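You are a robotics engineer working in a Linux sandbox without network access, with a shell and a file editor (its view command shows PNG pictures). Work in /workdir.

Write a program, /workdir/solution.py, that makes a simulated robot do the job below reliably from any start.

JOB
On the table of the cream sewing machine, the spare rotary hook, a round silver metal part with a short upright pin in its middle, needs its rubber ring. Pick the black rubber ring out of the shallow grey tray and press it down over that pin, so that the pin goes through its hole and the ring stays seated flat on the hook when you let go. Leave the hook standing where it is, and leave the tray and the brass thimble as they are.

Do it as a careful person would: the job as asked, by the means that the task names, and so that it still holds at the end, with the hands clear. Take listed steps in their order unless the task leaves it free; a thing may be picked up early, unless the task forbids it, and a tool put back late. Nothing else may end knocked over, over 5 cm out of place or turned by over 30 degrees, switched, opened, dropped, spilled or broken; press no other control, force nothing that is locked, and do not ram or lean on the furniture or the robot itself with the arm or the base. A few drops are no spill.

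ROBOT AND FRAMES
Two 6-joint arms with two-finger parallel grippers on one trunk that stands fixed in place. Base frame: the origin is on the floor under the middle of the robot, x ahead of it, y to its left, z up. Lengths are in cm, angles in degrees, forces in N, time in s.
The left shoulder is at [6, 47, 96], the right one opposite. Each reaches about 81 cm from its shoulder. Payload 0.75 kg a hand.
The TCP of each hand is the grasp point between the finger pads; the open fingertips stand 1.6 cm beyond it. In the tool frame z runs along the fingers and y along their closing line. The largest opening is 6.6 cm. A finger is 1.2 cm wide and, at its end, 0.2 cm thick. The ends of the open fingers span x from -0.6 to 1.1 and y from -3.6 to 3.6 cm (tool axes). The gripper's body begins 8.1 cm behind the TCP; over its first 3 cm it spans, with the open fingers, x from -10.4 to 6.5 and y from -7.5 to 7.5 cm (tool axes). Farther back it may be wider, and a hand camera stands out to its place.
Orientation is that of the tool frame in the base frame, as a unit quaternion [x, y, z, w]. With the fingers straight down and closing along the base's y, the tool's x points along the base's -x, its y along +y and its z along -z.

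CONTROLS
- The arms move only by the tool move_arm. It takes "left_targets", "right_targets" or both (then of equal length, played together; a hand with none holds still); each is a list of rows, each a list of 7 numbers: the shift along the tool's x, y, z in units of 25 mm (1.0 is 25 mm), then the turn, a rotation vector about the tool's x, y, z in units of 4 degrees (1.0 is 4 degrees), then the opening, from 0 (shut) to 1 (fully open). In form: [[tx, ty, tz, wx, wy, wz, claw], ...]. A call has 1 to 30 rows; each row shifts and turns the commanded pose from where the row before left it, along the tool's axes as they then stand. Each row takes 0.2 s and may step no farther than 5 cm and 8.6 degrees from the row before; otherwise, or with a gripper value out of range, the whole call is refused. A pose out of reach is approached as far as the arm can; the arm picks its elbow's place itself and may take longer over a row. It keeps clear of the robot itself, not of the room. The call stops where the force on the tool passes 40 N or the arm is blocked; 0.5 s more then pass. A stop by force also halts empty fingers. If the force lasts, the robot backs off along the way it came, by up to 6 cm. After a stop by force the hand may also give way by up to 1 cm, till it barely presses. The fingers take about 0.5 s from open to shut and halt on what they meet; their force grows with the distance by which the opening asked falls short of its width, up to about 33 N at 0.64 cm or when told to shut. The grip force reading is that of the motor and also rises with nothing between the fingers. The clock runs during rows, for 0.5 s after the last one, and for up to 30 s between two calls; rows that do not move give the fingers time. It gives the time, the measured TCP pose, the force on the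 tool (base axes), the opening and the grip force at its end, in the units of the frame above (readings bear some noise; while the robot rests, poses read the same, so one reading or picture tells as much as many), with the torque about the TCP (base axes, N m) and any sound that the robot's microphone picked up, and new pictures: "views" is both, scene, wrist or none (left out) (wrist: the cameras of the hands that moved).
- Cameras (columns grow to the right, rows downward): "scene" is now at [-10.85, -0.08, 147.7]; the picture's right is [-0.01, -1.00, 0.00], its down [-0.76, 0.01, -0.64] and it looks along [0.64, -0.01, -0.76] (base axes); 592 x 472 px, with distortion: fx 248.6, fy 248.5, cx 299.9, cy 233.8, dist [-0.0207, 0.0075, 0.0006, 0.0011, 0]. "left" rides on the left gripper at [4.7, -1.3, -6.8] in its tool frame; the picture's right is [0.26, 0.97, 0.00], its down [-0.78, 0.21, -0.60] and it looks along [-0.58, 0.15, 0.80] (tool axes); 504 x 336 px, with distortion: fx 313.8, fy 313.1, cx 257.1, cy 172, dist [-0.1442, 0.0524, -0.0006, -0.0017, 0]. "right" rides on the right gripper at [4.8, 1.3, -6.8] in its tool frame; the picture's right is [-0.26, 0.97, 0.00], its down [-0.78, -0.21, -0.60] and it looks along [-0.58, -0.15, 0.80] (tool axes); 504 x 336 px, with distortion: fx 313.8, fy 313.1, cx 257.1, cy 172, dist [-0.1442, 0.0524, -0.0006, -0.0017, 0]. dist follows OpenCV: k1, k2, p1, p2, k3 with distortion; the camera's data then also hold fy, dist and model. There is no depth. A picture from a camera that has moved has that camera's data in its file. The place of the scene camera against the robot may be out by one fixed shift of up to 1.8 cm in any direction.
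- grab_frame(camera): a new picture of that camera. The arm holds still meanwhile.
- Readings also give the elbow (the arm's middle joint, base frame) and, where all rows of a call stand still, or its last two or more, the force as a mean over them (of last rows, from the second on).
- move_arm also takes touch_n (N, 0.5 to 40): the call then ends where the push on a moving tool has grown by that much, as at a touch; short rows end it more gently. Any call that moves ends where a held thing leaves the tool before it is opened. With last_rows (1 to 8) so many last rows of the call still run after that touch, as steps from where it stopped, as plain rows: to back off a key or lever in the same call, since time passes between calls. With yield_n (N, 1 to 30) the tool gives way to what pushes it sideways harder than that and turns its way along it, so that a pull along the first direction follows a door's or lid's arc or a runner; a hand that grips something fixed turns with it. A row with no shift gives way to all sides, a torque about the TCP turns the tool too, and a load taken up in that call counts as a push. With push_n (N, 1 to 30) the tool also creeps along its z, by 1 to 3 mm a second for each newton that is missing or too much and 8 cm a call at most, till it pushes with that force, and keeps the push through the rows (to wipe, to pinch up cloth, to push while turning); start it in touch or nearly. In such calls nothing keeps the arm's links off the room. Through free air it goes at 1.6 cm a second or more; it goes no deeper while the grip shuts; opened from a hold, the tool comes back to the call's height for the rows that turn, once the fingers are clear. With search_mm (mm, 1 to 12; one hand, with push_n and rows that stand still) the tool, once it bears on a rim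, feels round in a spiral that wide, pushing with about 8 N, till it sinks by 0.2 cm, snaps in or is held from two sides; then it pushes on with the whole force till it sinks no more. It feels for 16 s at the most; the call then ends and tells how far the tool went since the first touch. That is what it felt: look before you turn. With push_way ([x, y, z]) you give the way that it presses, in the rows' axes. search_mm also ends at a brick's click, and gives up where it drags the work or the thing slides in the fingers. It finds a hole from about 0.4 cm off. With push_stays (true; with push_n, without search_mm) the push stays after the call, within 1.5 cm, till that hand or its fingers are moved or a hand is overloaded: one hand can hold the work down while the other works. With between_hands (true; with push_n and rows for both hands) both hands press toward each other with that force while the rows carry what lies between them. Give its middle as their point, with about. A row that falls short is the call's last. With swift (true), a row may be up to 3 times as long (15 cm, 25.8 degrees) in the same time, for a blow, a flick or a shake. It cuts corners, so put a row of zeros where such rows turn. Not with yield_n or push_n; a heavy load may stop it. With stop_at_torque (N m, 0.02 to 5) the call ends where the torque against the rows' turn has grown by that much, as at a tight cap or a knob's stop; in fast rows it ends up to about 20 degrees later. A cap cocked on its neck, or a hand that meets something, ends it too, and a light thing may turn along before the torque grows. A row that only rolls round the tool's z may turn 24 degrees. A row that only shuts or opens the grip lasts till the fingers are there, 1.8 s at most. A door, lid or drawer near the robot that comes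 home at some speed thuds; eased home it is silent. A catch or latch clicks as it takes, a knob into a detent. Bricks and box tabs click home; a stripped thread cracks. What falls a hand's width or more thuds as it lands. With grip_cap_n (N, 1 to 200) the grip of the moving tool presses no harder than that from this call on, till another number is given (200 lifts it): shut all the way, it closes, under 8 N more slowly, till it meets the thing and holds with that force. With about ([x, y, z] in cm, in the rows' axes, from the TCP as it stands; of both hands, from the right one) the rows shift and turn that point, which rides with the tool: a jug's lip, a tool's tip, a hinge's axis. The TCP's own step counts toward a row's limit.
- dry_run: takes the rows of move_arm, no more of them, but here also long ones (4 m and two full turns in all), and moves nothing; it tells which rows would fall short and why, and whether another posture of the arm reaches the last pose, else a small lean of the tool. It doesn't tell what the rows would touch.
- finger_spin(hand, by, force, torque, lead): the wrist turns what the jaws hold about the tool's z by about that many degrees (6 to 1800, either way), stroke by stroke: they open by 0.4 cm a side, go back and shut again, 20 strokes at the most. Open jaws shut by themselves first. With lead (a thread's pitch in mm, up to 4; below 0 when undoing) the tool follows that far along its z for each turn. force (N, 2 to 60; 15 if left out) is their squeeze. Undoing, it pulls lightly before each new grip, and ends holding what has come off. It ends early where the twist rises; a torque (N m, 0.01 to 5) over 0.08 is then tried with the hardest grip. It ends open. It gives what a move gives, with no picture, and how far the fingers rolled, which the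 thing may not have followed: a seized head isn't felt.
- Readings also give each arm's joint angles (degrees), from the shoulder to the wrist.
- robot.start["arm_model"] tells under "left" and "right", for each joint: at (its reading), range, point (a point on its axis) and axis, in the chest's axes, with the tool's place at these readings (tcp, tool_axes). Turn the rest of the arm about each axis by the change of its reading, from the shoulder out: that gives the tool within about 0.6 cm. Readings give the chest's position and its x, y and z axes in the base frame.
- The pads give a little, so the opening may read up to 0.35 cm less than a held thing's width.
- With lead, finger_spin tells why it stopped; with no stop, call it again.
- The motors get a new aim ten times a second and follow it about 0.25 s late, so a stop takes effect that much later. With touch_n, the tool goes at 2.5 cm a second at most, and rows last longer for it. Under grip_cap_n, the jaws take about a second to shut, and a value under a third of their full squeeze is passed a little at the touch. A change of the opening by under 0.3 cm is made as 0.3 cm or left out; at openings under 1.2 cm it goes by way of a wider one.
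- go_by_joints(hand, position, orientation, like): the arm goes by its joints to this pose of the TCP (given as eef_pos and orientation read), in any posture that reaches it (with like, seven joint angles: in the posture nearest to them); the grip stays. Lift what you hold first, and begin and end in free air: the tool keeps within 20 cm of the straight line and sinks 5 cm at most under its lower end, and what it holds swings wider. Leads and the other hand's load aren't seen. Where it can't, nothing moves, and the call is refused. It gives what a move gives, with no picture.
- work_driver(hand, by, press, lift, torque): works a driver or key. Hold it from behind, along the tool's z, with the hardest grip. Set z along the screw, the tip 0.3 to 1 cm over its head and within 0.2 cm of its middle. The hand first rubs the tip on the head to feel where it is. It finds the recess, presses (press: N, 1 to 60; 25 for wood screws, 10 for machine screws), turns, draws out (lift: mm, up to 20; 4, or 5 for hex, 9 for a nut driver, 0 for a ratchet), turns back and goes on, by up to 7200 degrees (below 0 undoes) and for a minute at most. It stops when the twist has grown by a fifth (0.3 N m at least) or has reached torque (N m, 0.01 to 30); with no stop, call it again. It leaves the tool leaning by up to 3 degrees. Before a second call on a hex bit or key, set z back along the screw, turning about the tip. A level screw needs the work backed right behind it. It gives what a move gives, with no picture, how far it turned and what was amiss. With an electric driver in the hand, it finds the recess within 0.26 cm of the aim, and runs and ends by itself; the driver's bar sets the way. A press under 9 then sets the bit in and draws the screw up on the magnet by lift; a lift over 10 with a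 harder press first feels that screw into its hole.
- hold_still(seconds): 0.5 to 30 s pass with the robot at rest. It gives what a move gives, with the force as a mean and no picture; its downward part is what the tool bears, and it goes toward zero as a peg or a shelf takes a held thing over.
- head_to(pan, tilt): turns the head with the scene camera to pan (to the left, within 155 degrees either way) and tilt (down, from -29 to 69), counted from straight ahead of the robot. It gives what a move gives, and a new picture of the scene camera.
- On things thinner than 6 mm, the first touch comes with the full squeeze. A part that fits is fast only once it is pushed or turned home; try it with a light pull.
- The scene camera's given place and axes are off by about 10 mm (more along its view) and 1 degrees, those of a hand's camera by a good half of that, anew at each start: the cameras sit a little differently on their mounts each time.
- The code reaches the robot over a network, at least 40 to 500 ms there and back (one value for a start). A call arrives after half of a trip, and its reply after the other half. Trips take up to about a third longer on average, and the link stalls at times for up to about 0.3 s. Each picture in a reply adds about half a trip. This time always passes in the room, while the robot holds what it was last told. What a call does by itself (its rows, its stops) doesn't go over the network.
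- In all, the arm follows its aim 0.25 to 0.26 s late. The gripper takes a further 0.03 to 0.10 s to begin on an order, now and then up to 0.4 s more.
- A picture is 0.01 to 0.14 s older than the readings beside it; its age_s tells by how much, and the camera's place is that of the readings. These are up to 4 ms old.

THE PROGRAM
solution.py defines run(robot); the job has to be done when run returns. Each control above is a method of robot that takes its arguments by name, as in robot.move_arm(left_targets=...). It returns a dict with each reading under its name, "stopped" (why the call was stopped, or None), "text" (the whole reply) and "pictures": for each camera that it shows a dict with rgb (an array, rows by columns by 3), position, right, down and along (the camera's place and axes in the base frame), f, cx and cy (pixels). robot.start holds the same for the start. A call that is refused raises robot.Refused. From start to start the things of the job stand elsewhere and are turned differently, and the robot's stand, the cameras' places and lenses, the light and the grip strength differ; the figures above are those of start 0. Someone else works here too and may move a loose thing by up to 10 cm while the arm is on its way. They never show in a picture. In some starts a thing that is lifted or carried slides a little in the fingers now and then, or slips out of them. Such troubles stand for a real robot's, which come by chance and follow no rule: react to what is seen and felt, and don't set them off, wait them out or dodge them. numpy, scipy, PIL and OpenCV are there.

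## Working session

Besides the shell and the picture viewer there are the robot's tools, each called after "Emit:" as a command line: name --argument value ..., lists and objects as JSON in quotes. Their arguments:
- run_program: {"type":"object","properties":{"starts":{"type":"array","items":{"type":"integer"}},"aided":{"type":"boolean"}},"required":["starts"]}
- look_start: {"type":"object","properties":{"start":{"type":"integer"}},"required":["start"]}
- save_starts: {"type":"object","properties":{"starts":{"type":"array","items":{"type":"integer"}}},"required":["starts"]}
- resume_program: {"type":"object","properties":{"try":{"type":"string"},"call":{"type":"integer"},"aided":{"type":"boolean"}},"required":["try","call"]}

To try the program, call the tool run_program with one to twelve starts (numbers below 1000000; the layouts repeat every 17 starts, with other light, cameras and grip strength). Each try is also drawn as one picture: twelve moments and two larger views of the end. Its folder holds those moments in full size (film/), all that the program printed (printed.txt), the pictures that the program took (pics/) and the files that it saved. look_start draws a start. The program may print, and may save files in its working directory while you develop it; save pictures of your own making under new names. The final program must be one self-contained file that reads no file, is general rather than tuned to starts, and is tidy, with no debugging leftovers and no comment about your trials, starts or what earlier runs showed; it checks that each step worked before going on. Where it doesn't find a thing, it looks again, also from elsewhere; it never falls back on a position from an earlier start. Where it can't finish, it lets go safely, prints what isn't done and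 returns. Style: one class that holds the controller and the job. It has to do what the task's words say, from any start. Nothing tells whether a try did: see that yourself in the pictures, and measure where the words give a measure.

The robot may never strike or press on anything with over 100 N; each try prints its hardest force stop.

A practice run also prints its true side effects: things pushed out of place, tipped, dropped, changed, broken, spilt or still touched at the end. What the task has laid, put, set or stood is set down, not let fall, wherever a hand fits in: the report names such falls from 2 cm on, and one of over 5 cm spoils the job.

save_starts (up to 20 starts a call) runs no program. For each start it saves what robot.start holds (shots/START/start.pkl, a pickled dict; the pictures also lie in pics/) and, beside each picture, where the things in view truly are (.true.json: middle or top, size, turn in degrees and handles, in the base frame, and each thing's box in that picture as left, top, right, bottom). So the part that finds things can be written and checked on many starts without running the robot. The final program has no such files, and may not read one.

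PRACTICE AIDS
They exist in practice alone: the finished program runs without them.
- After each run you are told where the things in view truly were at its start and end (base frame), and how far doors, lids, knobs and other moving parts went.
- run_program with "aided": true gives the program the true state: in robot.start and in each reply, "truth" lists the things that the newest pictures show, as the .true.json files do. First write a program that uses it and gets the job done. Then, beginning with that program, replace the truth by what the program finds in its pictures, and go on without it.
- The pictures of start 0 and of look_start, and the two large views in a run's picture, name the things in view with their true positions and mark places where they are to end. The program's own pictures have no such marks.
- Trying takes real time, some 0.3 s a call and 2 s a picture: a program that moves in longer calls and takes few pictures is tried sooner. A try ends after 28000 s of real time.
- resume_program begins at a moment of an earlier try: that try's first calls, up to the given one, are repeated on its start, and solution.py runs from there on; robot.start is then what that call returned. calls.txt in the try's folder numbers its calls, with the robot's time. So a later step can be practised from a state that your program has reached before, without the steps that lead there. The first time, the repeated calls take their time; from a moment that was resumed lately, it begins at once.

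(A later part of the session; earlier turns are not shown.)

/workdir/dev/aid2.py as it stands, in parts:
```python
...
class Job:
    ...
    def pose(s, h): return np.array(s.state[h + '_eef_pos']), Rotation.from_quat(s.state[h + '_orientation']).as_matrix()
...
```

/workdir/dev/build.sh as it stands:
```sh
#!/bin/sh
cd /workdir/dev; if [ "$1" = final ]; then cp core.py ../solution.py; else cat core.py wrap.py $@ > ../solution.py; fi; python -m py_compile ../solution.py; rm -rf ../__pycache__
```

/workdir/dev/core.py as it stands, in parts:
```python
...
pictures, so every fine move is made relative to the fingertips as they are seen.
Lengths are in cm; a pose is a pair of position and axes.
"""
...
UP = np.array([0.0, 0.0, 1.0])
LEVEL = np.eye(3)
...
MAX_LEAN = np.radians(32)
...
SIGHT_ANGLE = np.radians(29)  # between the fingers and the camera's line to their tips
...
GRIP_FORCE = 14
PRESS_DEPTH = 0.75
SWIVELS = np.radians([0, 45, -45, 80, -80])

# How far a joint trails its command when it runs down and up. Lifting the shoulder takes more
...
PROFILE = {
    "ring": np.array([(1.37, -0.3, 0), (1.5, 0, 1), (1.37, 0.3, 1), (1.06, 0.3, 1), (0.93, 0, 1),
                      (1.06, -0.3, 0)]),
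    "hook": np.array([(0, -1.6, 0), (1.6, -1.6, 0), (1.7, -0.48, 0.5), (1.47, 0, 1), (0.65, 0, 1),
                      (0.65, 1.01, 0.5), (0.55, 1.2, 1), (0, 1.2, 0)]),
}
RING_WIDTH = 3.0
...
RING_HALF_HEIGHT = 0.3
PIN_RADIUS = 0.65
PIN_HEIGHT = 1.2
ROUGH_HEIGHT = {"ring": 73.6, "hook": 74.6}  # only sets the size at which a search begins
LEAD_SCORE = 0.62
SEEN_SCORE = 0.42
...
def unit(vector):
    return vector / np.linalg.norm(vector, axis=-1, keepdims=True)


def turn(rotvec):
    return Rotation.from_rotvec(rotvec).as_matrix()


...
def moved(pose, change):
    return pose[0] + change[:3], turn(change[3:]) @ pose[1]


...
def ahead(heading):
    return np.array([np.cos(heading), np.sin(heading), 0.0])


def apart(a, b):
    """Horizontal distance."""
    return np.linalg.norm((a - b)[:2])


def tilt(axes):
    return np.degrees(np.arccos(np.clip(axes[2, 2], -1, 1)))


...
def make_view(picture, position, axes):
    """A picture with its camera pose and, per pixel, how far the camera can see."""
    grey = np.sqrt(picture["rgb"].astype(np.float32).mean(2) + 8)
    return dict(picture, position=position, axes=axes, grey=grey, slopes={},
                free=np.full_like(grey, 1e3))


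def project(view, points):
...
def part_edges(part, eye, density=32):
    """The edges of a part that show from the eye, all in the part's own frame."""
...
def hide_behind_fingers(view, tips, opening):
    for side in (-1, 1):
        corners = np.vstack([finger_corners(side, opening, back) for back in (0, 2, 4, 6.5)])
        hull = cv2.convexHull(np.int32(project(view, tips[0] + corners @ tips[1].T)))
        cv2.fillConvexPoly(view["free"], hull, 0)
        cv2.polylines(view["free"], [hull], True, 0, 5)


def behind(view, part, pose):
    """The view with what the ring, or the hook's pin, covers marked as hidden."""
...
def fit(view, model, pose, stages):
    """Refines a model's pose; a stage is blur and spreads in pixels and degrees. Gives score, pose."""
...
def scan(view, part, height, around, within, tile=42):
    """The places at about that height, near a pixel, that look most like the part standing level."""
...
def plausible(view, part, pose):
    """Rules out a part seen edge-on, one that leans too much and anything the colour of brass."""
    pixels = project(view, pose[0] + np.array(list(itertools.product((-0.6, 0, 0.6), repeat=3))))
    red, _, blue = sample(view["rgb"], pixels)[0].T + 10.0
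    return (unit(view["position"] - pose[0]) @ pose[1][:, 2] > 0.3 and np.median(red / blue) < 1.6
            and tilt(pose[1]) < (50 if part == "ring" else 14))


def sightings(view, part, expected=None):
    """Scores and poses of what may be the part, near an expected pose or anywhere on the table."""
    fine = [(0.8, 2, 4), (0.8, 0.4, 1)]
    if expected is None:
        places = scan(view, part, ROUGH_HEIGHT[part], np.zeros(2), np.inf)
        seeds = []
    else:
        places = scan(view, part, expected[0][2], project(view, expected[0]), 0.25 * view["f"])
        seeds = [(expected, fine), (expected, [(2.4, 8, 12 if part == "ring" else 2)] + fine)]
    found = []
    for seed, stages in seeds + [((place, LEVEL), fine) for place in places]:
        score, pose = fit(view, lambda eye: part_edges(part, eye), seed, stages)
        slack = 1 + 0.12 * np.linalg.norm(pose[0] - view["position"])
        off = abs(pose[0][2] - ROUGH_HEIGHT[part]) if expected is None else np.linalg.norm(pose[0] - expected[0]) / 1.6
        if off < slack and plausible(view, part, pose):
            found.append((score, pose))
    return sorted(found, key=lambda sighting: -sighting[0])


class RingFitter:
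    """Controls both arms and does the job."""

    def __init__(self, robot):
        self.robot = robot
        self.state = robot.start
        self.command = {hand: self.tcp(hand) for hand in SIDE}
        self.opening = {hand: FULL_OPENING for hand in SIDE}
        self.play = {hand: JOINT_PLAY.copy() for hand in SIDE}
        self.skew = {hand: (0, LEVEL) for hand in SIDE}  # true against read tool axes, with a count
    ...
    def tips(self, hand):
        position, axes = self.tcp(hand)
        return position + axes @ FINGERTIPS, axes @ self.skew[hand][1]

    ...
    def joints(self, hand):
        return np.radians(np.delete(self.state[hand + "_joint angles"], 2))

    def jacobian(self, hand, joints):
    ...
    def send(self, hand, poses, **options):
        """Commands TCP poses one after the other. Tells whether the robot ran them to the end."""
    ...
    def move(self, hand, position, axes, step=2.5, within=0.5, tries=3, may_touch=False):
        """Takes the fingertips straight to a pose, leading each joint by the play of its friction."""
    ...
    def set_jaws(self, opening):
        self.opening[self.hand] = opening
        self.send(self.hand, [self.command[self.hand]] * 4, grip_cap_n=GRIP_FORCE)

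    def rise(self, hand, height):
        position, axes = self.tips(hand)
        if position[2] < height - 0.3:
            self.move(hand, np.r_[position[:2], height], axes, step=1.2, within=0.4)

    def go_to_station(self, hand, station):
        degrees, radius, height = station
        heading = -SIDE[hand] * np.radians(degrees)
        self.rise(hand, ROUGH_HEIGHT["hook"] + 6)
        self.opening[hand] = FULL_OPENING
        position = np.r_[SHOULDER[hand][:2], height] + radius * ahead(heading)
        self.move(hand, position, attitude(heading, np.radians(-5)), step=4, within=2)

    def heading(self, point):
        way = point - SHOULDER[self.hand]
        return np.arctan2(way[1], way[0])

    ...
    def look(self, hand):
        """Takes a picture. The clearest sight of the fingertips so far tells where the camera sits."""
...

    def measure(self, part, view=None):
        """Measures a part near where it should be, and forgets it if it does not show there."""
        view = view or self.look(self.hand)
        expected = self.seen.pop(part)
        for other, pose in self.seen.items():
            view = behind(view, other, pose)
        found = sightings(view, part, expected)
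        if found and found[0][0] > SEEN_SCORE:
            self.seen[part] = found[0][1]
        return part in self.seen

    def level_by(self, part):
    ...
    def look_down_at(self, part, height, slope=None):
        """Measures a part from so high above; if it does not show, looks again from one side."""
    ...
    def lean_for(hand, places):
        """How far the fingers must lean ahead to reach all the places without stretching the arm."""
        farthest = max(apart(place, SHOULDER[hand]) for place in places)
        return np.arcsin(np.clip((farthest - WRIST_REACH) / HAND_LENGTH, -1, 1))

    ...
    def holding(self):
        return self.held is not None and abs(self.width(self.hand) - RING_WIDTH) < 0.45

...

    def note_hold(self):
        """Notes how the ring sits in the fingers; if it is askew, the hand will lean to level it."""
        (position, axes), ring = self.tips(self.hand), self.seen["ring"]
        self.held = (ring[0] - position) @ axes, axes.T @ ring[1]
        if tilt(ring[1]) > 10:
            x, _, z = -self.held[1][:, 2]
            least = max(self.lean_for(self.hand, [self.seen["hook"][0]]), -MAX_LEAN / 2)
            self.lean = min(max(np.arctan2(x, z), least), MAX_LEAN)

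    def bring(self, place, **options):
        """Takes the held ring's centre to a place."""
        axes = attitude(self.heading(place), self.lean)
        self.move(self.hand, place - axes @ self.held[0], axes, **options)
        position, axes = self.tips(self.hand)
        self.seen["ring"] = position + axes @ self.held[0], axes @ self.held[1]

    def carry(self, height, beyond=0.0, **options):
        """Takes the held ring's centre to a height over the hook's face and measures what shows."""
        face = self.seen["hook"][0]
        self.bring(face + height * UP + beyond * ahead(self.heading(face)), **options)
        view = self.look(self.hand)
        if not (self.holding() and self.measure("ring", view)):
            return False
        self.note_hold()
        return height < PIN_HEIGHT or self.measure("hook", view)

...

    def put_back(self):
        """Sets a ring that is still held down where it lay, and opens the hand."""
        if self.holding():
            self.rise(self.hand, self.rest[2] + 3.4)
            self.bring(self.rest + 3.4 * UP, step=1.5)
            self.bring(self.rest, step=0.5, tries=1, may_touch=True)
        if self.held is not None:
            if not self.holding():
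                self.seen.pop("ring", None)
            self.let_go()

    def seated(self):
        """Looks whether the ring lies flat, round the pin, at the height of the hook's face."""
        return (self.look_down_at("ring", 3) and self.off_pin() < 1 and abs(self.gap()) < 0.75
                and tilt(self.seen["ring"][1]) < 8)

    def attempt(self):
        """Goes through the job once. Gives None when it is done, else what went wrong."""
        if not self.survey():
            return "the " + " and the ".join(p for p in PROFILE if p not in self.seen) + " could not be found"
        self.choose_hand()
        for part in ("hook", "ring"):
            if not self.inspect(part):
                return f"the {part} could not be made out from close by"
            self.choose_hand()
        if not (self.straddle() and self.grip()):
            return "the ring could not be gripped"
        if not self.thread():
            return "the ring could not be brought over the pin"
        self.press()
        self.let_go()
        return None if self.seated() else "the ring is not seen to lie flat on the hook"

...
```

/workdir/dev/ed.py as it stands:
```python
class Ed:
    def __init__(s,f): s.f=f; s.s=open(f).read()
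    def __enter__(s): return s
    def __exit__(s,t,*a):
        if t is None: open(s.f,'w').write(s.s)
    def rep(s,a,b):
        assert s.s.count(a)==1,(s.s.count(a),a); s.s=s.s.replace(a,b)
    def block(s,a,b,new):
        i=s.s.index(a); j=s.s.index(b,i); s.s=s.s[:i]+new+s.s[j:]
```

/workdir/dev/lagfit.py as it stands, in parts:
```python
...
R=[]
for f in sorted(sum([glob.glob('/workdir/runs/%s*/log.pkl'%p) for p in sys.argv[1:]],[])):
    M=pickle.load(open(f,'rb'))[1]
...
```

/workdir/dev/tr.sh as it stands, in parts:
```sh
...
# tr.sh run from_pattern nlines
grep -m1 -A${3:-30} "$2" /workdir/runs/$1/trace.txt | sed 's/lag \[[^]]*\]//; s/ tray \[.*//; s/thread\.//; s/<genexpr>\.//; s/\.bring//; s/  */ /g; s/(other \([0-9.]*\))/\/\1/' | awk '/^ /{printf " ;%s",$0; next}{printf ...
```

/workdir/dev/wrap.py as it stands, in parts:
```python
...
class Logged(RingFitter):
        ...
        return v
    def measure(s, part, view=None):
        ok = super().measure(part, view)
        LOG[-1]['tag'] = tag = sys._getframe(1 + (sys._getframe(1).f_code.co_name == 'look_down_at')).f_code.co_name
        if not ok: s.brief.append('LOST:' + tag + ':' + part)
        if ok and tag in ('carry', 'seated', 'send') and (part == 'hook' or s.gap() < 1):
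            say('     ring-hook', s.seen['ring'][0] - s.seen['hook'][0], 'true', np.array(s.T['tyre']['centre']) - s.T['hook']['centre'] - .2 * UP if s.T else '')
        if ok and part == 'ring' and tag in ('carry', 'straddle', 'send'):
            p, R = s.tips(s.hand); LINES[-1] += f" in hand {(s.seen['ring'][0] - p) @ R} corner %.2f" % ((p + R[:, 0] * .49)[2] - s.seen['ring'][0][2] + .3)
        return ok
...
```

View /tmp/a.png

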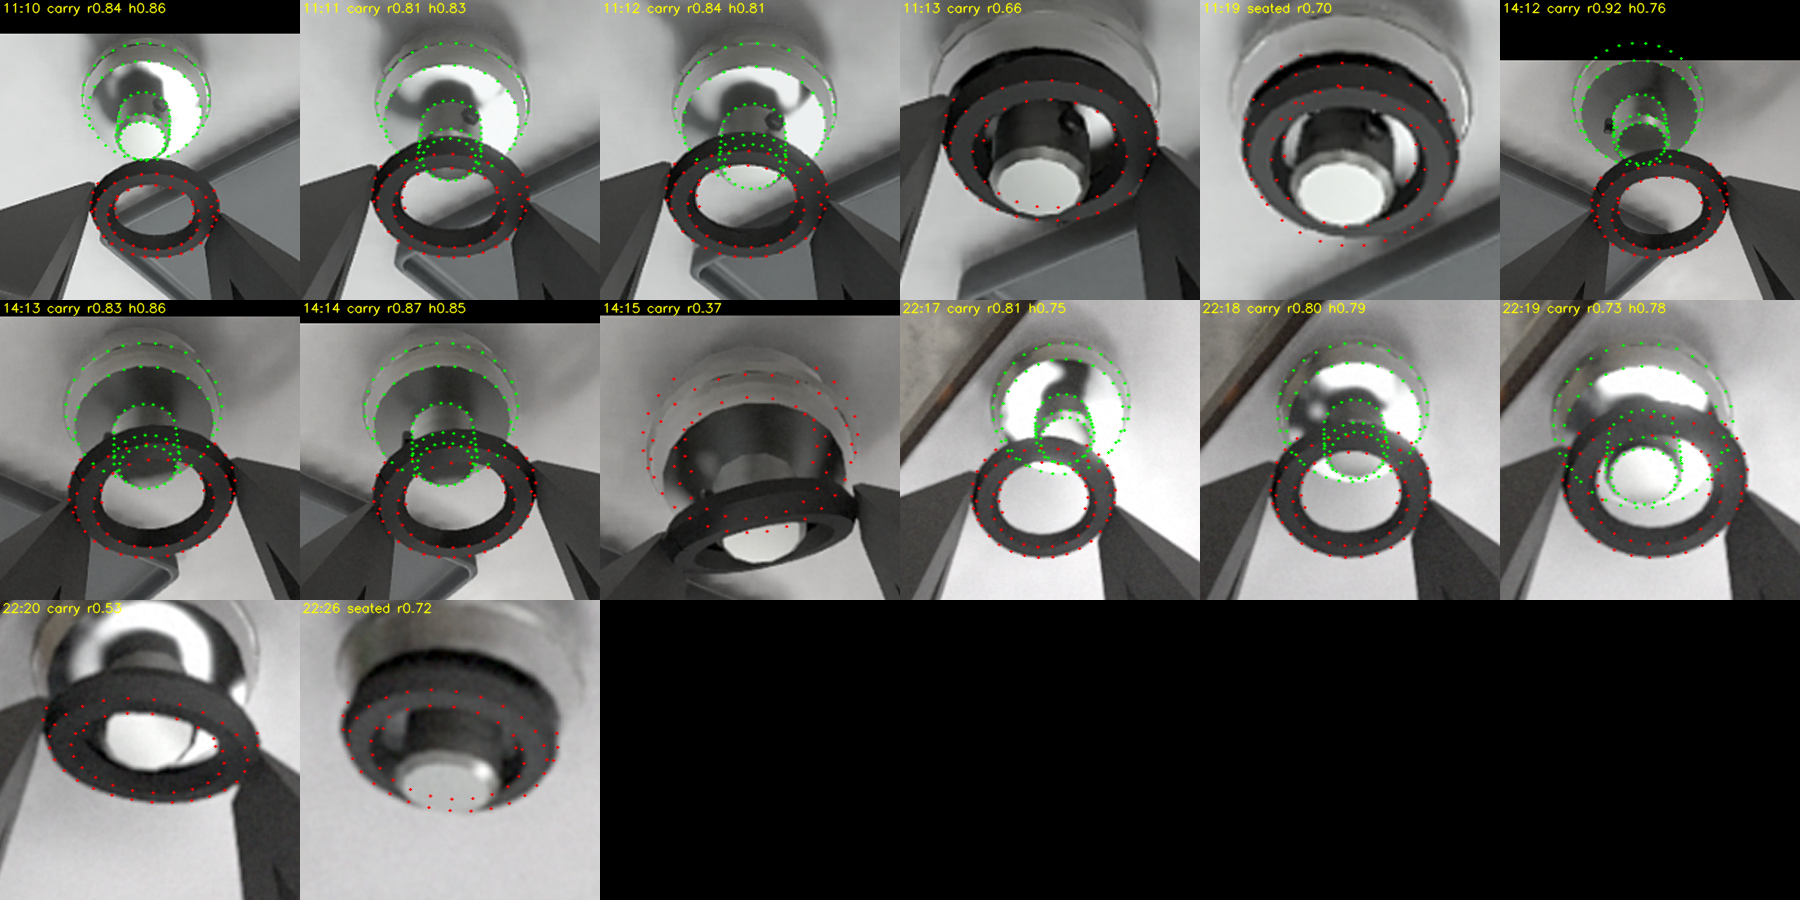

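```bash
cd /workdir/dev && cp core.py core_v017.py && cat > e4.py <<'E'
from ed import Ed
with Ed('core.py') as e:
    e.block('def sightings(','class RingFitter','''def sightings(view, part, expected=None):
    """Scores and poses of what may be the part, near an expected pose or anywhere on the table."""
    fine = [(0.8, 2, 4), (0.8, 0.4, 1)]
    if expected is None:
        places = scan(view, part, ROUGH_HEIGHT[part], np.zeros(2), np.inf)
        seeds = []
    else:
        places = scan(view, part, expected[0][2], project(view, expected[0]), 0.25 * view["f"])
        seeds = [(expected, fine), (expected, [(2.4, 8, 2)] + fine)]
        if part == "ring":
            hinge = unit(np.cross(expected[0] - view["position"], UP))
            seeds += [((expected[0], turn(hinge * np.radians(degrees))), [(1.6, 4, 8)] + fine)
                      for degrees in (-30, -15, 0, 15, 30)]
    found = []
    for seed, stages in seeds + [((place, LEVEL), fine) for place in places]:
        score, (place, axes) = fit(view, lambda eye: part_edges(part, eye), seed, stages)
        slack = 1 + 0.12 * np.linalg.norm(place - view["position"])
        if expected is None:
            near = abs(place[2] - ROUGH_HEIGHT[part]) < slack
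        else:
            near = np.linalg.norm(place - expected[0]) < 1.6 * slack
            score -= 0.004 * min(tilt(axes), tilt(expected[1].T @ axes))
        if near and plausible(view, part, (place, axes)):
            found.append((score, (place, axes)))
    return sorted(found, key=lambda sighting: -sighting[0])


''')
    e.block('    def rise(self','    def go_to_station','''    def rise(self, hand, height):
        for _ in range(3):
            position, axes = self.tips(hand)
            if position[2] < height - 0.35:
                self.move(hand, np.r_[position[:2], height], axes, step=1.2, tries=1)

''')
    e.block('    def note_hold(self','    def bring','''    def note_hold(self):
        (position, axes), ring = self.tips(self.hand), self.seen["ring"]
        self.held = (ring[0] - position) @ axes, axes.T @ ring[1]

    def level_hold(self):
        """Chooses the lean that brings a ring which sits askew in the fingers as near level as it can."""
        if tilt(self.seen["ring"][1]) > 10:
            x, _, z = -self.held[1][:, 2]
            least = max(self.lean_for(self.hand, [self.seen["hook"][0]]), -MAX_LEAN / 2)
            self.lean = min(max(np.arctan2(x, z), least), MAX_LEAN)

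''')
    e.block('    def carry(self','    def put_back','''    def over_hook(self, height, beyond=-INWARD_AIM):
        face = self.seen["hook"][0]
        return face + height * UP + beyond * ahead(self.heading(face))

    def gap(self):
        """How far the ring still is above its seat."""
        return self.seen["ring"][0][2] - self.seen["hook"][0][2] - RING_HALF_HEIGHT

    def carry(self, place, may_touch=False, **options):
        """Brings the ring to a place and measures it there, and the hook too until they meet."""
        if self.holding():
            self.bring(place, may_touch=may_touch, **options)
        if not self.holding():
            return False
        view = self.look(self.hand)
        if not self.measure("ring", view):
            return False
        self.note_hold()
        return may_touch or self.measure("hook", view)

    def approach(self):
        """Carries the ring low over the table to where it does not hide the hook."""
        self.rise(self.hand, self.over_hook(OVER_PIN + 0.8)[2])
        self.level_hold()
        height, angle = OVER_PIN + 1.1, self.lean + SIGHT_ANGLE
        return self.carry(self.over_hook(height, (2.3 - height * np.sin(angle)) / np.cos(angle)), step=1.5)

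    def thread(self):
        """Centres the ring above the pin and lowers it to its seat; if it sticks, begins again."""
        for tolerance in (0.15, 0.18, 0.22, 0.26, 0.3):
            self.level_hold()
            for margin in (0.65, 0.25):
                if not self.carry(self.over_hook(OVER_PIN + margin), step=0.5, tries=1):
                    return False
            if apart(self.seen["ring"][0], self.over_hook(0)) < tolerance:
                for enough in (0.4, 0.8):
                    if not self.carry(self.over_hook(RING_HALF_HEIGHT), may_touch=True, step=0.3, tries=1):
                        return False
                    if self.gap() < enough:
                        return True
        return False

    def press(self):
        """Presses by commanding the soft shoulder joint below the seat, then takes the load off."""
        swing = self.jacobian(self.hand, self.joints(self.hand))[:, 1]
        push = swing * (PRESS_DEPTH + max(self.gap(), 0)) / -swing[2]
        self.send(self.hand, [moved(self.command[self.hand], share * push) for share in (0.3, 0.7, 1, 1, 1)])
        relief = swing * (PRESS_DEPTH + 0.7) / swing[2]
        self.send(self.hand, [moved(self.command[self.hand], share * relief) for share in (0.5, 1)])

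    def let_go(self):
        """Opens only a little, since fingertips that touch something drag it along."""
        self.set_jaws(RING_WIDTH + 0.7)
        self.held = None
        self.rise(self.hand, self.tips(self.hand)[0][2] + 2.5)

''')
    e.block('    def seated(self','    def attempt','''    def seated(self):
        """Looks whether the ring lies flat, round the pin, at the height of the hook's face."""
        seat = self.over_hook(RING_HALF_HEIGHT, 0)
        for height in (3, 5):
            self.seen["ring"] = seat, LEVEL
            if (self.look_down_at("ring", height) and apart(self.seen["ring"][0], seat) < 1.5
                    and abs(self.gap()) < 0.75 and tilt(self.seen["ring"][1]) < 8):
                return True
        return False

''')
    e.rep('if not self.thread():','if not (self.approach() and self.thread()):')
    e.rep('PIN_HEIGHT = 1.2\n','PIN_HEIGHT = 1.2\nOVER_PIN = PIN_HEIGHT + RING_HALF_HEIGHT\n')
    e.rep('PRESS_DEPTH = 0.75\n','PRESS_DEPTH = 0.75\nINWARD_AIM = 0.08  # the arm gives way outward when the ring brushes the pin\n')
E
python e4.py && ./build.sh && cat > refit.py <<'E'
import pickle,sys,time; from core import *
np.set_printoptions(precision=2,suppress=True,linewidth=200)
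def replay(d,only=None):
    L=pickle.load(open('/workdir/runs/'+d+'/log.pkl','rb'))[0]; seen={}
    for i,l in enumerate(L):
        v=make_view(l['view'],l['view']['position'],l['view']['axes']); hide_behind_fingers(v,l['tips'],l['width'])
        for part,exp,f in l['fits']:
            if exp is not None and (only is None or only(i,l,part)):
                w=v
                for o,p in seen.items():
                    if o!=part: w=behind(w,o,p)
                yield i,l,part,exp,f,w
            if f and f[0][0]>.42: seen[part]=f[0][1]
if __name__=='__main__':
    for a in sys.argv[1:]:
        d,k=a.split(':')
        for i,l,part,exp,f,w in replay(d,lambda i,l,p:i==int(k)):
            t=time.time(); g=sightings(w,part,exp)
            print(a,l['tag'],part,'true tilt',l['T']['tyre']['tilt'],'t %.1f'%(time.time()-t),[(round(float(s),2),round(tilt(p[1]))) for s,p in g[:6]],g[0][1][0]-exp[0])
E
python refit.py 017_start11:19 017_start14:15 017_start22:20 017_start22:26 017_start11:13
```

```text
017_start11:19 seated ring true tilt 0 t 0.5 [(0.66, 1), (0.65, 1), (0.63, 16), (0.63, 15), (0.62, 16), (0.62, 17)] [ 0.21 -0.07 -0.17]
017_start14:15 carry ring true tilt 30 t 0.5 [(0.4, 29), (0.35, 4), (0.34, 3), (0.23, 4), (0.2, 38), (0.16, 7)] [ 0.54  0.81 -0.94]
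017_start22:20 carry ring true tilt 25 t 0.5 [(0.46, 25), (0.44, 12), (0.44, 25), (0.43, 25), (0.42, 4), (0.28, 17)] [ 0.03 -0.03 -0.08]
017_start22:26 seated ring true tilt 0 t 0.4 [(0.72, 0), (0.72, 1), (0.72, 0), (0.71, 0), (0.58, 6), (0.56, 12)] [ 0.19 -0.4  -0.73]
017_start11:13 carry ring true tilt 0 t 0.5 [(0.66, 0), (0.66, 1), (0.65, 0), (0.64, 1), (0.64, 0), (0.6, 1)] [ 0.04 -0.02 -0.04]
```

```bash
cd /workdir/dev && cat > e5.py <<'E'
from ed import Ed
with Ed('core.py') as e:
    e.rep('''            near = abs(place[2] - ROUGH_HEIGHT[part]) < slack
        else:
            near = np.linalg.norm(place - expected[0]) < 1.6 * slack
            score -= 0.004 * min(tilt(axes), tilt(expected[1].T @ axes))
        if near and plausible(view, part, (place, axes)):
            found.append((score, (place, axes)))
    return sorted(found, key=lambda sighting: -sighting[0])
''','''            near, askew = abs(place[2] - ROUGH_HEIGHT[part]) < slack, 0
        else:
            near = np.linalg.norm(place - expected[0]) < 1.6 * slack
            askew = min(tilt(axes), tilt(expected[1].T @ axes), 16)
        if near and plausible(view, part, (place, axes)):
            found.append((0.005 * askew - score, score, (place, axes)))
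    return [sighting[1:] for sighting in sorted(found, key=lambda sighting: sighting[0])]
''')
    e.rep('def measure(self, part, view=None):','def measure(self, part, view=None, within=np.inf):')
    e.rep('''        found = sightings(view, part, expected)
        if found and found[0][0] > SEEN_SCORE:
            self.seen[part] = found[0][1]
        return part in self.seen
''','''        for score, pose in sightings(view, part, expected):
            if score > SEEN_SCORE and np.linalg.norm(pose[0] - expected[0]) < within:
                self.seen[part] = pose
                return True
        return False
''')
    e.block('    def carry(self','    def approach','''    def carry(self, place, may_touch=False, **options):
        """Brings the ring to a place and measures it there, and the hook too until they meet."""
        if self.holding():
            self.bring(place, may_touch=may_touch, **options)
        if not self.holding():
            return False
        view, reckoned = self.look(self.hand), self.seen["ring"]
        if not self.measure("ring", view, within=1):
            self.seen["ring"] = reckoned
            return may_touch
        self.note_hold()
        return may_touch or self.measure("hook", view)

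''')
with Ed('wrap.py') as e:
    e.rep("def measure(s, part, view=None):\n        ok = super().measure(part, view)","def measure(s, part, view=None, **k):\n        ok = super().measure(part, view, **k)")
E
python e5.py && ./build.sh && cat > allfit.py <<'E'
from refit import *; import glob; from multiprocessing import Pool
def job(d):
    out=[]
    for i,l,part,exp,f,w in replay(d):
        g=sightings(w,part,exp)
        if l['tag']=='carry' and part=='ring': g=[x for x in g if np.linalg.norm(x[1][0]-exp[0])<1]
        out.append((d,i,l['tag'],part,g[0][0] if g else 0,tilt(g[0][1][1]) if g else 0,l['T']['tyre']['tilt'] if l['T'] else 0))
    return out
ds=[p.split('/')[-1] for a in sys.argv[1:] for p in glob.glob('/workdir/runs/'+a+'*')]
R=sum(Pool(4).map(job,ds),[])
for part in PROFILE:
    for tag in sorted({r[2] for r in R}):
        s=[r[4] for r in R if r[2:4]==(tag,part)]
        if s: print(part,tag,len(s),np.percentile(s,[0,2,10,50]))
for r in R:
    if r[3]=='ring' and r[2]!='inspect' and abs(r[5]-r[6])>5 or r[4]<.47: print(*r[:4],'%.2f %.0f'%r[4:6],r[6])
E
nproc; OMP_NUM_THREADS=1 OPENBLAS_NUM_THREADS=1 python allfit.py 014 015 017
```

```text
2
ring carry 114 [0.35 0.57 0.67 0.81]
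ring grip 12 [0.63 0.64 0.66 0.72]
ring inspect 84 [0.63 0.67 0.74 0.84]
ring seated 25 [0.58 0.62 0.69 0.79]
ring send 117 [0.57 0.61 0.66 0.75]
ring straddle 73 [0.57 0.62 0.71 0.82]
hook carry 88 [0.64 0.66 0.71 0.79]
hook inspect 86 [0.36 0.43 0.54 0.74]
015_start6 3 inspect hook 0.42 2 0
015_start6 7 inspect hook 0.43 0 0
017_start102 2 inspect hook 0.36 3 0
017_start11 36 send ring 0.77 6 0
017_start14 15 carry ring 0.35 38 30
```

Emit:
run_program --starts '[14,22,106,107,108,109,110,111,112,113]' --aided true

```text
start 14: the program ran to its end; ended at 125 s after 59 calls; force stops 0; side effects: none; picture: runs/018_start14/film.png
truly, at the start (base frame, cm): new winder tyre middle [49.0, -3.5, 73.7], turned -90.0 degrees; new rotary hook middle [39.9, -0.7, 74.4], turned 24.0 degrees; new thimble middle [42.0, -19.5, 74.0], turned -90.0 degrees; label tray middle [49.0, -3.5, 73.5], turned 0.0 degrees; coverstitch machine foot lifter middle [64.9, -1.3, 92.2], turned to 70.0 degrees (shut 0.0, open 70.0); coverstitch machine needle bar middle [67.0, -10.0, 88.6], slid to 0.0 (shut 0.0, open 2.4); coverstitch machine presser foot middle [67.0, -8.5, 86.3], slid to 1.2 (shut 0.0, open 1.2); coverstitch machine first tension knob middle [76.0, -14.1, 100.5], turned to 90.0 degrees (shut 0.0, open 180.0)
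truly, at the end (base frame, cm): new winder tyre middle [40.0, -0.7, 74.9], turned -81.0 degrees; new rotary hook middle [40.0, -0.7, 74.4], turned 25.0 degrees; new thimble middle [42.0, -19.5, 74.0], turned -90.0 degrees; label tray middle [49.0, -3.5, 73.5], turned 0.0 degrees
truly, parts that move: coverstitch machine foot lifter turns from 0 (shut) to 70 (open) degrees: 70 at the start, 70 to 70 on the way, 70 at the end; coverstitch machine needle bar slides from 0 (shut) to 24 (open) mm: 0 at the start, 0 to 0 on the way, 0 at the end; coverstitch machine presser foot slides from 0 (shut) to 12 (open) mm: 12 at the start, 12 to 12 on the way, 12 at the end; coverstitch machine first tension knob turns from 0 (shut) to 180 (open) degrees: 90 at the start, 90 to 90 on the way, 90 at the end; coverstitch machine feed dog slides from -6 (shut) to 6 (open) mm: 0 at the start, 0 to 0 on the way, 0 at the end
Done: the ring is seated on the hook.
right mount 0.96 14 Fmax 25 [None]

start 22: the program ran to its end; ended at 93 s after 49 calls; force stops 0; side effects: none; picture: runs/018_start22/film.png
truly, at the start (base frame, cm): new winder tyre middle [49.0, 9.3, 73.7], turned -90.0 degrees; new rotary hook middle [31.3, -1.1, 74.4], turned 51.0 degrees; new thimble middle [42.0, -6.7, 74.0], turned -90.0 degrees; label tray middle [49.0, 9.3, 73.5], turned 0.0 degrees; coverstitch machine foot lifter middle [64.9, -6.3, 92.2], turned to 70.0 degrees (shut 0.0, open 70.0); coverstitch machine needle bar middle [67.0, -15.0, 88.6], slid to 0.0 (shut 0.0, open 2.4); coverstitch machine presser foot middle [67.0, -13.5, 86.3], slid to 1.2 (shut 0.0, open 1.2); coverstitch machine feed dog middle [67.0, -14.9, 81.6], slid to 0.0 (shut -0.6, open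 0.6)
truly, at the end (base frame, cm): new winder tyre middle [31.3, -1.0, 74.9], turned -111.0 degrees; new rotary hook middle [31.3, -1.1, 74.4], turned 51.0 degrees; new thimble middle [42.0, -6.7, 74.0], turned -90.0 degrees; label tray middle [49.0, 9.3, 73.5], turned 0.0 degrees; coverstitch machine presser foot middle [67.0, -13.5, 86.3], slid to 1.2 (shut 0.0, open 1.2); coverstitch machine foot lifter middle [64.9, -6.3, 92.2], turned to 70.0 degrees (shut 0.0, open 70.0)
truly, parts that move: coverstitch machine foot lifter turns from 0 (shut) to 70 (open) degrees: 70 at the start, 70 to 70 on the way, 70 at the end; coverstitch machine needle bar slides from 0 (shut) to 24 (open) mm: 0 at the start, 0 to 0 on the way, 0 at the end; coverstitch machine presser foot slides from 0 (shut) to 12 (open) mm: 12 at the start, 12 to 12 on the way, 12 at the end; coverstitch machine feed dog slides from -6 (shut) to 6 (open) mm: 0 at the start, 0 to 0 on the way, 0 at the end
Done: the ring is seated on the hook.
left mount 0.95 4 Fmax 27 [None]

start 106: the program ran to its end; ended at 92 s after 43 calls; force stops 0; side effects: none; picture: runs/018_start106/film.png
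truly, at the start (base frame, cm): new winder tyre middle [49.0, 5.6, 73.7], turned -90.0 degrees; new rotary hook middle [37.4, 14.9, 74.4], turned -119.0 degrees; new thimble middle [42.0, -10.4, 74.0], turned -90.0 degrees; coverstitch machine foot lifter middle [64.9, -6.3, 92.2], turned to 70.0 degrees (shut 0.0, open 70.0); label tray middle [49.0, 5.6, 73.5], turned 0.0 degrees; coverstitch machine needle bar middle [67.0, -15.0, 88.6], slid to 0.0 (shut 0.0, open 2.4); coverstitch machine presser foot middle [67.0, -13.5, 86.3], slid to 1.2 (shut 0.0, open 1.2)
truly, at the end (base frame, cm): new winder tyre middle [37.4, 15.1, 74.9], turned -92.0 degrees; new rotary hook middle [37.4, 14.9, 74.4], turned -119.0 degrees; new thimble middle [42.0, -10.4, 74.0], turned -90.0 degrees; label tray middle [49.0, 5.6, 73.5], turned 0.0 degrees; coverstitch machine presser foot middle [67.0, -13.5, 86.3], slid to 1.2 (shut 0.0, open 1.2); coverstitch machine foot lifter middle [64.9, -6.3, 92.2], turned to 70.0 degrees (shut 0.0, open 70.0)
truly, parts that move: coverstitch machine foot lifter turns from 0 (shut) to 70 (open) degrees: 70 at the start, 70 to 70 on the way, 70 at the end; coverstitch machine needle bar slides from 0 (shut) to 24 (open) mm: 0 at the start, 0 to 0 on the way, 0 at the end; coverstitch machine presser foot slides from 0 (shut) to 12 (open) mm: 12 at the start, 12 to 12 on the way, 12 at the end; coverstitch machine feed dog slides from -6 (shut) to 6 (open) mm: 0 at the start, 0 to 0 on the way, 0 at the end; coverstitch machine looper cover turns from 0 (shut) to 85 (open) degrees: 0 at the start, 0 to 0 on the way, 0 at the end
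Done: the ring is seated on the hook.
left mount 0.90 10 Fmax 26 [None]

start 107: the program ran to its end; ended at 88 s after 48 calls; force stops 0; side effects: none; picture: runs/018_start107/film.png
truly, at the start (base frame, cm): new winder tyre middle [49.0, 9.3, 73.7], turned -90.0 degrees; new rotary hook middle [31.3, -1.1, 74.4], turned 51.0 degrees; new thimble middle [42.0, -6.7, 74.0], turned -90.0 degrees; coverstitch machine foot lifter middle [64.9, -6.3, 92.2], turned to 70.0 degrees (shut 0.0, open 70.0); coverstitch machine needle bar middle [67.0, -15.0, 88.6], slid to 0.0 (shut 0.0, open 2.4); coverstitch machine presser foot middle [67.0, -13.5, 86.3], slid to 1.2 (shut 0.0, open 1.2); coverstitch machine feed dog middle [67.0, -14.9, 81.6], slid to 0.0 (shut -0.6, open 0.6); label tray middle [49.0, 9.3, 73.5], turned 0.0 degrees; coverstitch machine first tension knob middle [76.0, -19.1, 100.5], turned to 90.0 degrees (shut 0.0, open 180.0)
truly, at the end (base frame, cm): new winder tyre middle [31.5, -0.9, 74.9], turned -111.0 degrees; new rotary hook middle [31.4, -0.8, 74.4], turned 50.0 degrees; new thimble middle [42.0, -6.7, 74.0], turned -90.0 degrees; label tray middle [49.0, 9.3, 73.5], turned 0.0 degrees; coverstitch machine presser foot middle [67.0, -13.5, 86.3], slid to 1.2 (shut 0.0, open 1.2); coverstitch machine foot lifter middle [64.9, -6.3, 92.2], turned to 70.0 degrees (shut 0.0, open 70.0)
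truly, parts that move: coverstitch machine foot lifter turns from 0 (shut) to 70 (open) degrees: 70 at the start, 70 to 70 on the way, 70 at the end; coverstitch machine needle bar slides from 0 (shut) to 24 (open) mm: 0 at the start, 0 to 0 on the way, 0 at the end; coverstitch machine presser foot slides from 0 (shut) to 12 (open) mm: 12 at the start, 12 to 12 on the way, 12 at the end; coverstitch machine feed dog slides from -6 (shut) to 6 (open) mm: 0 at the start, 0 to 0 on the way, 0 at the end; coverstitch machine first tension knob turns from 0 (shut) to 180 (open) degrees: 90 at the start, 90 to 90 on the way, 90 at the end; coverstitch machine looper cover turns from 0 (shut) to 85 (open) degrees: 0 at the start, 0 to 0 on the way, 0 at the end
Done: the ring is seated on the hook.
left mount 0.90 4 Fmax 25 [None]

start 108: the program ran to its end; ended at 89 s after 44 calls; force stops 0; side effects: none; picture: runs/018_start108/film.png
truly, at the start (base frame, cm): new winder tyre middle [46.8, 0.0, 73.7], turned -90.0 degrees; new rotary hook middle [36.7, 4.3, 74.4], turned -95.0 degrees; new thimble middle [39.8, -16.0, 74.0], turned -90.0 degrees; label tray middle [46.8, 0.0, 73.5], turned 0.0 degrees; coverstitch machine foot lifter middle [69.9, -1.3, 92.2], turned to 70.0 degrees (shut 0.0, open 70.0); coverstitch machine needle bar middle [72.0, -10.0, 88.6], slid to 0.0 (shut 0.0, open 2.4); coverstitch machine presser foot middle [72.0, -8.5, 86.3], slid to 1.2 (shut 0.0, open 1.2)
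truly, at the end (base frame, cm): new winder tyre middle [36.6, 4.4, 74.9], turned -95.0 degrees; new rotary hook middle [36.7, 4.3, 74.4], turned -95.0 degrees; new thimble middle [39.8, -16.0, 74.0], turned -90.0 degrees; label tray middle [46.8, 0.0, 73.5], turned 0.0 degrees
truly, parts that move: coverstitch machine foot lifter turns from 0 (shut) to 70 (open) degrees: 70 at the start, 70 to 70 on the way, 70 at the end; coverstitch machine needle bar slides from 0 (shut) to 24 (open) mm: 0 at the start, 0 to 0 on the way, 0 at the end; coverstitch machine presser foot slides from 0 (shut) to 12 (open) mm: 12 at the start, 12 to 12 on the way, 12 at the end; coverstitch machine first tension knob turns from 0 (shut) to 180 (open) degrees: 90 at the start, 90 to 90 on the way, 90 at the end; coverstitch machine looper cover turns from 0 (shut) to 85 (open) degrees: 0 at the start, 0 to 0 on the way, 0 at the end; coverstitch machine feed dog slides from -6 (shut) to 6 (open) mm: 0 at the start, 0 to 0 on the way, 0 at the end
Done: the ring is seated on the hook.
left mount 0.99 16 Fmax 30 [None]

start 109: the program ran to its end; ended at 80 s after 43 calls; force stops 0; side effects: none; picture: runs/018_start109/film.png
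truly, at the start (base frame, cm): new winder tyre middle [49.0, 20.8, 73.7], turned -90.0 degrees; new rotary hook middle [33.7, 19.7, 74.4], turned 155.0 degrees; new thimble middle [42.0, 4.8, 74.0], turned -90.0 degrees; label tray middle [49.0, 20.8, 73.5], turned 0.0 degrees
truly, at the end (base frame, cm): new winder tyre middle [33.6, 19.7, 74.9], turned -111.0 degrees; new rotary hook middle [33.6, 19.8, 74.4], turned 153.0 degrees; label tray middle [49.0, 20.8, 73.5], turned 0.0 degrees; new thimble middle [42.0, 4.8, 74.0], turned -90.0 degrees
Done: the ring is seated on the hook.
left mount 0.97 0 Fmax 21 [None]

start 110: the program ran to its end; ended at 72 s after 43 calls; force stops 0; side effects: none; picture: runs/018_start110/film.png
truly, at the start (base frame, cm): new winder tyre middle [49.0, 4.8, 73.7], turned -90.0 degrees; new rotary hook middle [37.9, 15.5, 74.4], turned 124.0 degrees; new thimble middle [42.0, -11.2, 74.0], turned -90.0 degrees; coverstitch machine foot lifter middle [64.9, -6.3, 92.2], turned to 70.0 degrees (shut 0.0, open 70.0); label tray middle [49.0, 4.8, 73.5], turned 0.0 degrees; coverstitch machine presser foot middle [67.0, -13.5, 86.3], slid to 1.2 (shut 0.0, open 1.2)
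truly, at the end (base frame, cm): new winder tyre middle [37.7, 15.6, 74.9], turned -99.0 degrees; new rotary hook middle [37.6, 15.7, 74.4], turned 122.0 degrees; new thimble middle [42.0, -11.2, 74.0], turned -90.0 degrees; label tray middle [49.0, 4.8, 73.5], turned 0.0 degrees; coverstitch machine presser foot middle [67.0, -13.5, 86.3], slid to 1.2 (shut 0.0, open 1.2); coverstitch machine foot lifter middle [64.9, -6.3, 92.2], turned to 70.0 degrees (shut 0.0, open 70.0)
truly, parts that move: coverstitch machine foot lifter turns from 0 (shut) to 70 (open) degrees: 70 at the start, 70 to 70 on the way, 70 at the end; coverstitch machine presser foot slides from 0 (shut) to 12 (open) mm: 12 at the start, 12 to 12 on the way, 12 at the end; coverstitch machine feed dog slides from -6 (shut) to 6 (open) mm: 0 at the start, 0 to 0 on the way, 0 at the end; coverstitch machine looper cover turns from 0 (shut) to 85 (open) degrees: 0 at the start, 0 to 0 on the way, 0 at the end
Done: the ring is seated on the hook.
left mount 0.97 12 Fmax 31 [None]

start 111: the program ran to its end; ended at 76 s after 44 calls; force stops 0; side effects: none; picture: runs/018_start111/film.png
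truly, at the start (base frame, cm): new winder tyre middle [49.2, 0.0, 73.7], turned -90.0 degrees; new rotary hook middle [39.6, 11.3, 74.4], turned -172.0 degrees; new thimble middle [42.2, -16.0, 74.0], turned -90.0 degrees; label tray middle [49.2, 0.0, 73.5], turned 0.0 degrees; coverstitch machine foot lifter middle [69.9, -1.3, 92.2], turned to 70.0 degrees (shut 0.0, open 70.0); coverstitch machine needle bar middle [72.0, -10.0, 88.6], slid to 0.0 (shut 0.0, open 2.4); coverstitch machine presser foot middle [72.0, -8.5, 86.3], slid to 1.2 (shut 0.0, open 1.2)
truly, at the end (base frame, cm): new winder tyre middle [39.4, 11.6, 74.9], turned -89.0 degrees; new rotary hook middle [39.2, 11.7, 74.4], turned -172.0 degrees; new thimble middle [42.2, -16.0, 74.0], turned -90.0 degrees
truly, parts that move: coverstitch machine foot lifter turns from 0 (shut) to 70 (open) degrees: 70 at the start, 70 to 70 on the way, 70 at the end; coverstitch machine needle bar slides from 0 (shut) to 24 (open) mm: 0 at the start, 0 to 0 on the way, 0 at the end; coverstitch machine presser foot slides from 0 (shut) to 12 (open) mm: 12 at the start, 12 to 12 on the way, 12 at the end; coverstitch machine looper cover turns from 0 (shut) to 85 (open) degrees: 0 at the start, 0 to 0 on the way, 0 at the end; coverstitch machine first tension knob turns from 0 (shut) to 180 (open) degrees: 90 at the start, 90 to 90 on the way, 90 at the end; coverstitch machine feed dog slides from -6 (shut) to 6 (open) mm: 0 at the start, 0 to 0 on the way, 0 at the end; coverstitch machine second tension knob turns from 0 (shut) to 180 (open) degrees: 90 at the start, 90 to 90 on the way, 90 at the end
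Done: the ring is seated on the hook.
left mount 0.99 20 Fmax 29 [None]

start 112: the program ran to its end; ended at 92 s after 52 calls; force stops 0; side effects: none; picture: runs/018_start112/film.png
truly, at the start (base frame, cm): new winder tyre middle [54.0, -7.4, 73.7], turned -90.0 degrees; new rotary hook middle [36.1, 0.2, 74.4], turned -141.0 degrees; new thimble middle [47.0, -23.4, 74.0], turned -90.0 degrees; label tray middle [54.0, -7.4, 73.5], turned 0.0 degrees; coverstitch machine foot lifter middle [69.9, -1.3, 92.2], turned to 70.0 degrees (shut 0.0, open 70.0); coverstitch machine needle bar middle [72.0, -10.0, 88.6], slid to 0.0 (shut 0.0, open 2.4); coverstitch machine presser foot middle [72.0, -8.5, 86.3], slid to 1.2 (shut 0.0, open 1.2)
truly, at the end (base frame, cm): new winder tyre middle [36.2, 0.1, 74.9], turned -72.0 degrees; new rotary hook middle [36.1, 0.0, 74.4], turned -140.0 degrees; new thimble middle [47.0, -23.4, 74.0], turned -90.0 degrees; label tray middle [54.0, -7.4, 73.5], turned 0.0 degrees
truly, parts that move: coverstitch machine foot lifter turns from 0 (shut) to 70 (open) degrees: 70 at the start, 70 to 70 on the way, 70 at the end; coverstitch machine needle bar slides from 0 (shut) to 24 (open) mm: 0 at the start, 0 to 0 on the way, 0 at the end; coverstitch machine presser foot slides from 0 (shut) to 12 (open) mm: 12 at the start, 12 to 12 on the way, 12 at the end; coverstitch machine first tension knob turns from 0 (shut) to 180 (open) degrees: 90 at the start, 90 to 90 on the way, 90 at the end; coverstitch machine second tension knob turns from 0 (shut) to 180 (open) degrees: 90 at the start, 90 to 90 on the way, 90 at the end; coverstitch machine feed dog slides from -6 (shut) to 6 (open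) mm: 0 at the start, 0 to 0 on the way, 0 at the end; coverstitch machine looper cover turns from 0 (shut) to 85 (open) degrees: 0 at the start, 0 to 0 on the way, 0 at the end
Done: the ring is seated on the hook.
right mount 0.90 17 Fmax 25 [None]

start 113: the program ran to its end; ended at 131 s after 74 calls; force stops 0; side effects: none; picture: runs/018_start113/film.png
truly, at the start (base frame, cm): new winder tyre middle [50.9, 5.0, 73.7], turned -90.0 degrees; new rotary hook middle [42.5, 2.7, 74.4], turned -159.0 degrees; new thimble middle [43.9, -11.0, 74.0], turned -90.0 degrees; label tray middle [50.9, 5.0, 73.5], turned 0.0 degrees; coverstitch machine foot lifter middle [69.9, 3.7, 92.2], turned to 70.0 degrees (shut 0.0, open 70.0); coverstitch machine needle bar middle [72.0, -5.0, 88.6], slid to 0.0 (shut 0.0, open 2.4); coverstitch machine presser foot middle [72.0, -3.5, 86.3], slid to 1.2 (shut 0.0, open 1.2)
truly, at the end (base frame, cm): new winder tyre middle [42.6, 2.7, 74.9], turned -80.0 degrees; new rotary hook middle [42.6, 2.6, 74.4], turned -159.0 degrees; new thimble middle [43.9, -11.0, 74.0], turned -90.0 degrees; label tray middle [51.0, 4.9, 73.5], turned 0.0 degrees
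truly, parts that move: coverstitch machine foot lifter turns from 0 (shut) to 70 (open) degrees: 70 at the start, 70 to 70 on the way, 70 at the end; coverstitch machine needle bar slides from 0 (shut) to 24 (open) mm: 0 at the start, 0 to 0 on the way, 0 at the end; coverstitch machine presser foot slides from 0 (shut) to 12 (open) mm: 12 at the start, 12 to 12 on the way, 12 at the end; coverstitch machine first tension knob turns from 0 (shut) to 180 (open) degrees: 90 at the start, 90 to 90 on the way, 90 at the end; coverstitch machine looper cover turns from 0 (shut) to 85 (open) degrees: 0 at the start, 0 to 0 on the way, 0 at the end; coverstitch machine feed dog slides from -6 (shut) to 6 (open) mm: 0 at the start, 0 to 0 on the way, 0 at the end; coverstitch machine second tension knob turns from 0 (shut) to 180 (open) degrees: 90 at the start, 90 to 90 on the way, 90 at the end
Done: the ring is seated on the hook.
left mount 0.95 16 Fmax 27 STOP:approach.rise:the held thing left the tool;  [the ring could not be brought over the pin] [None]
```

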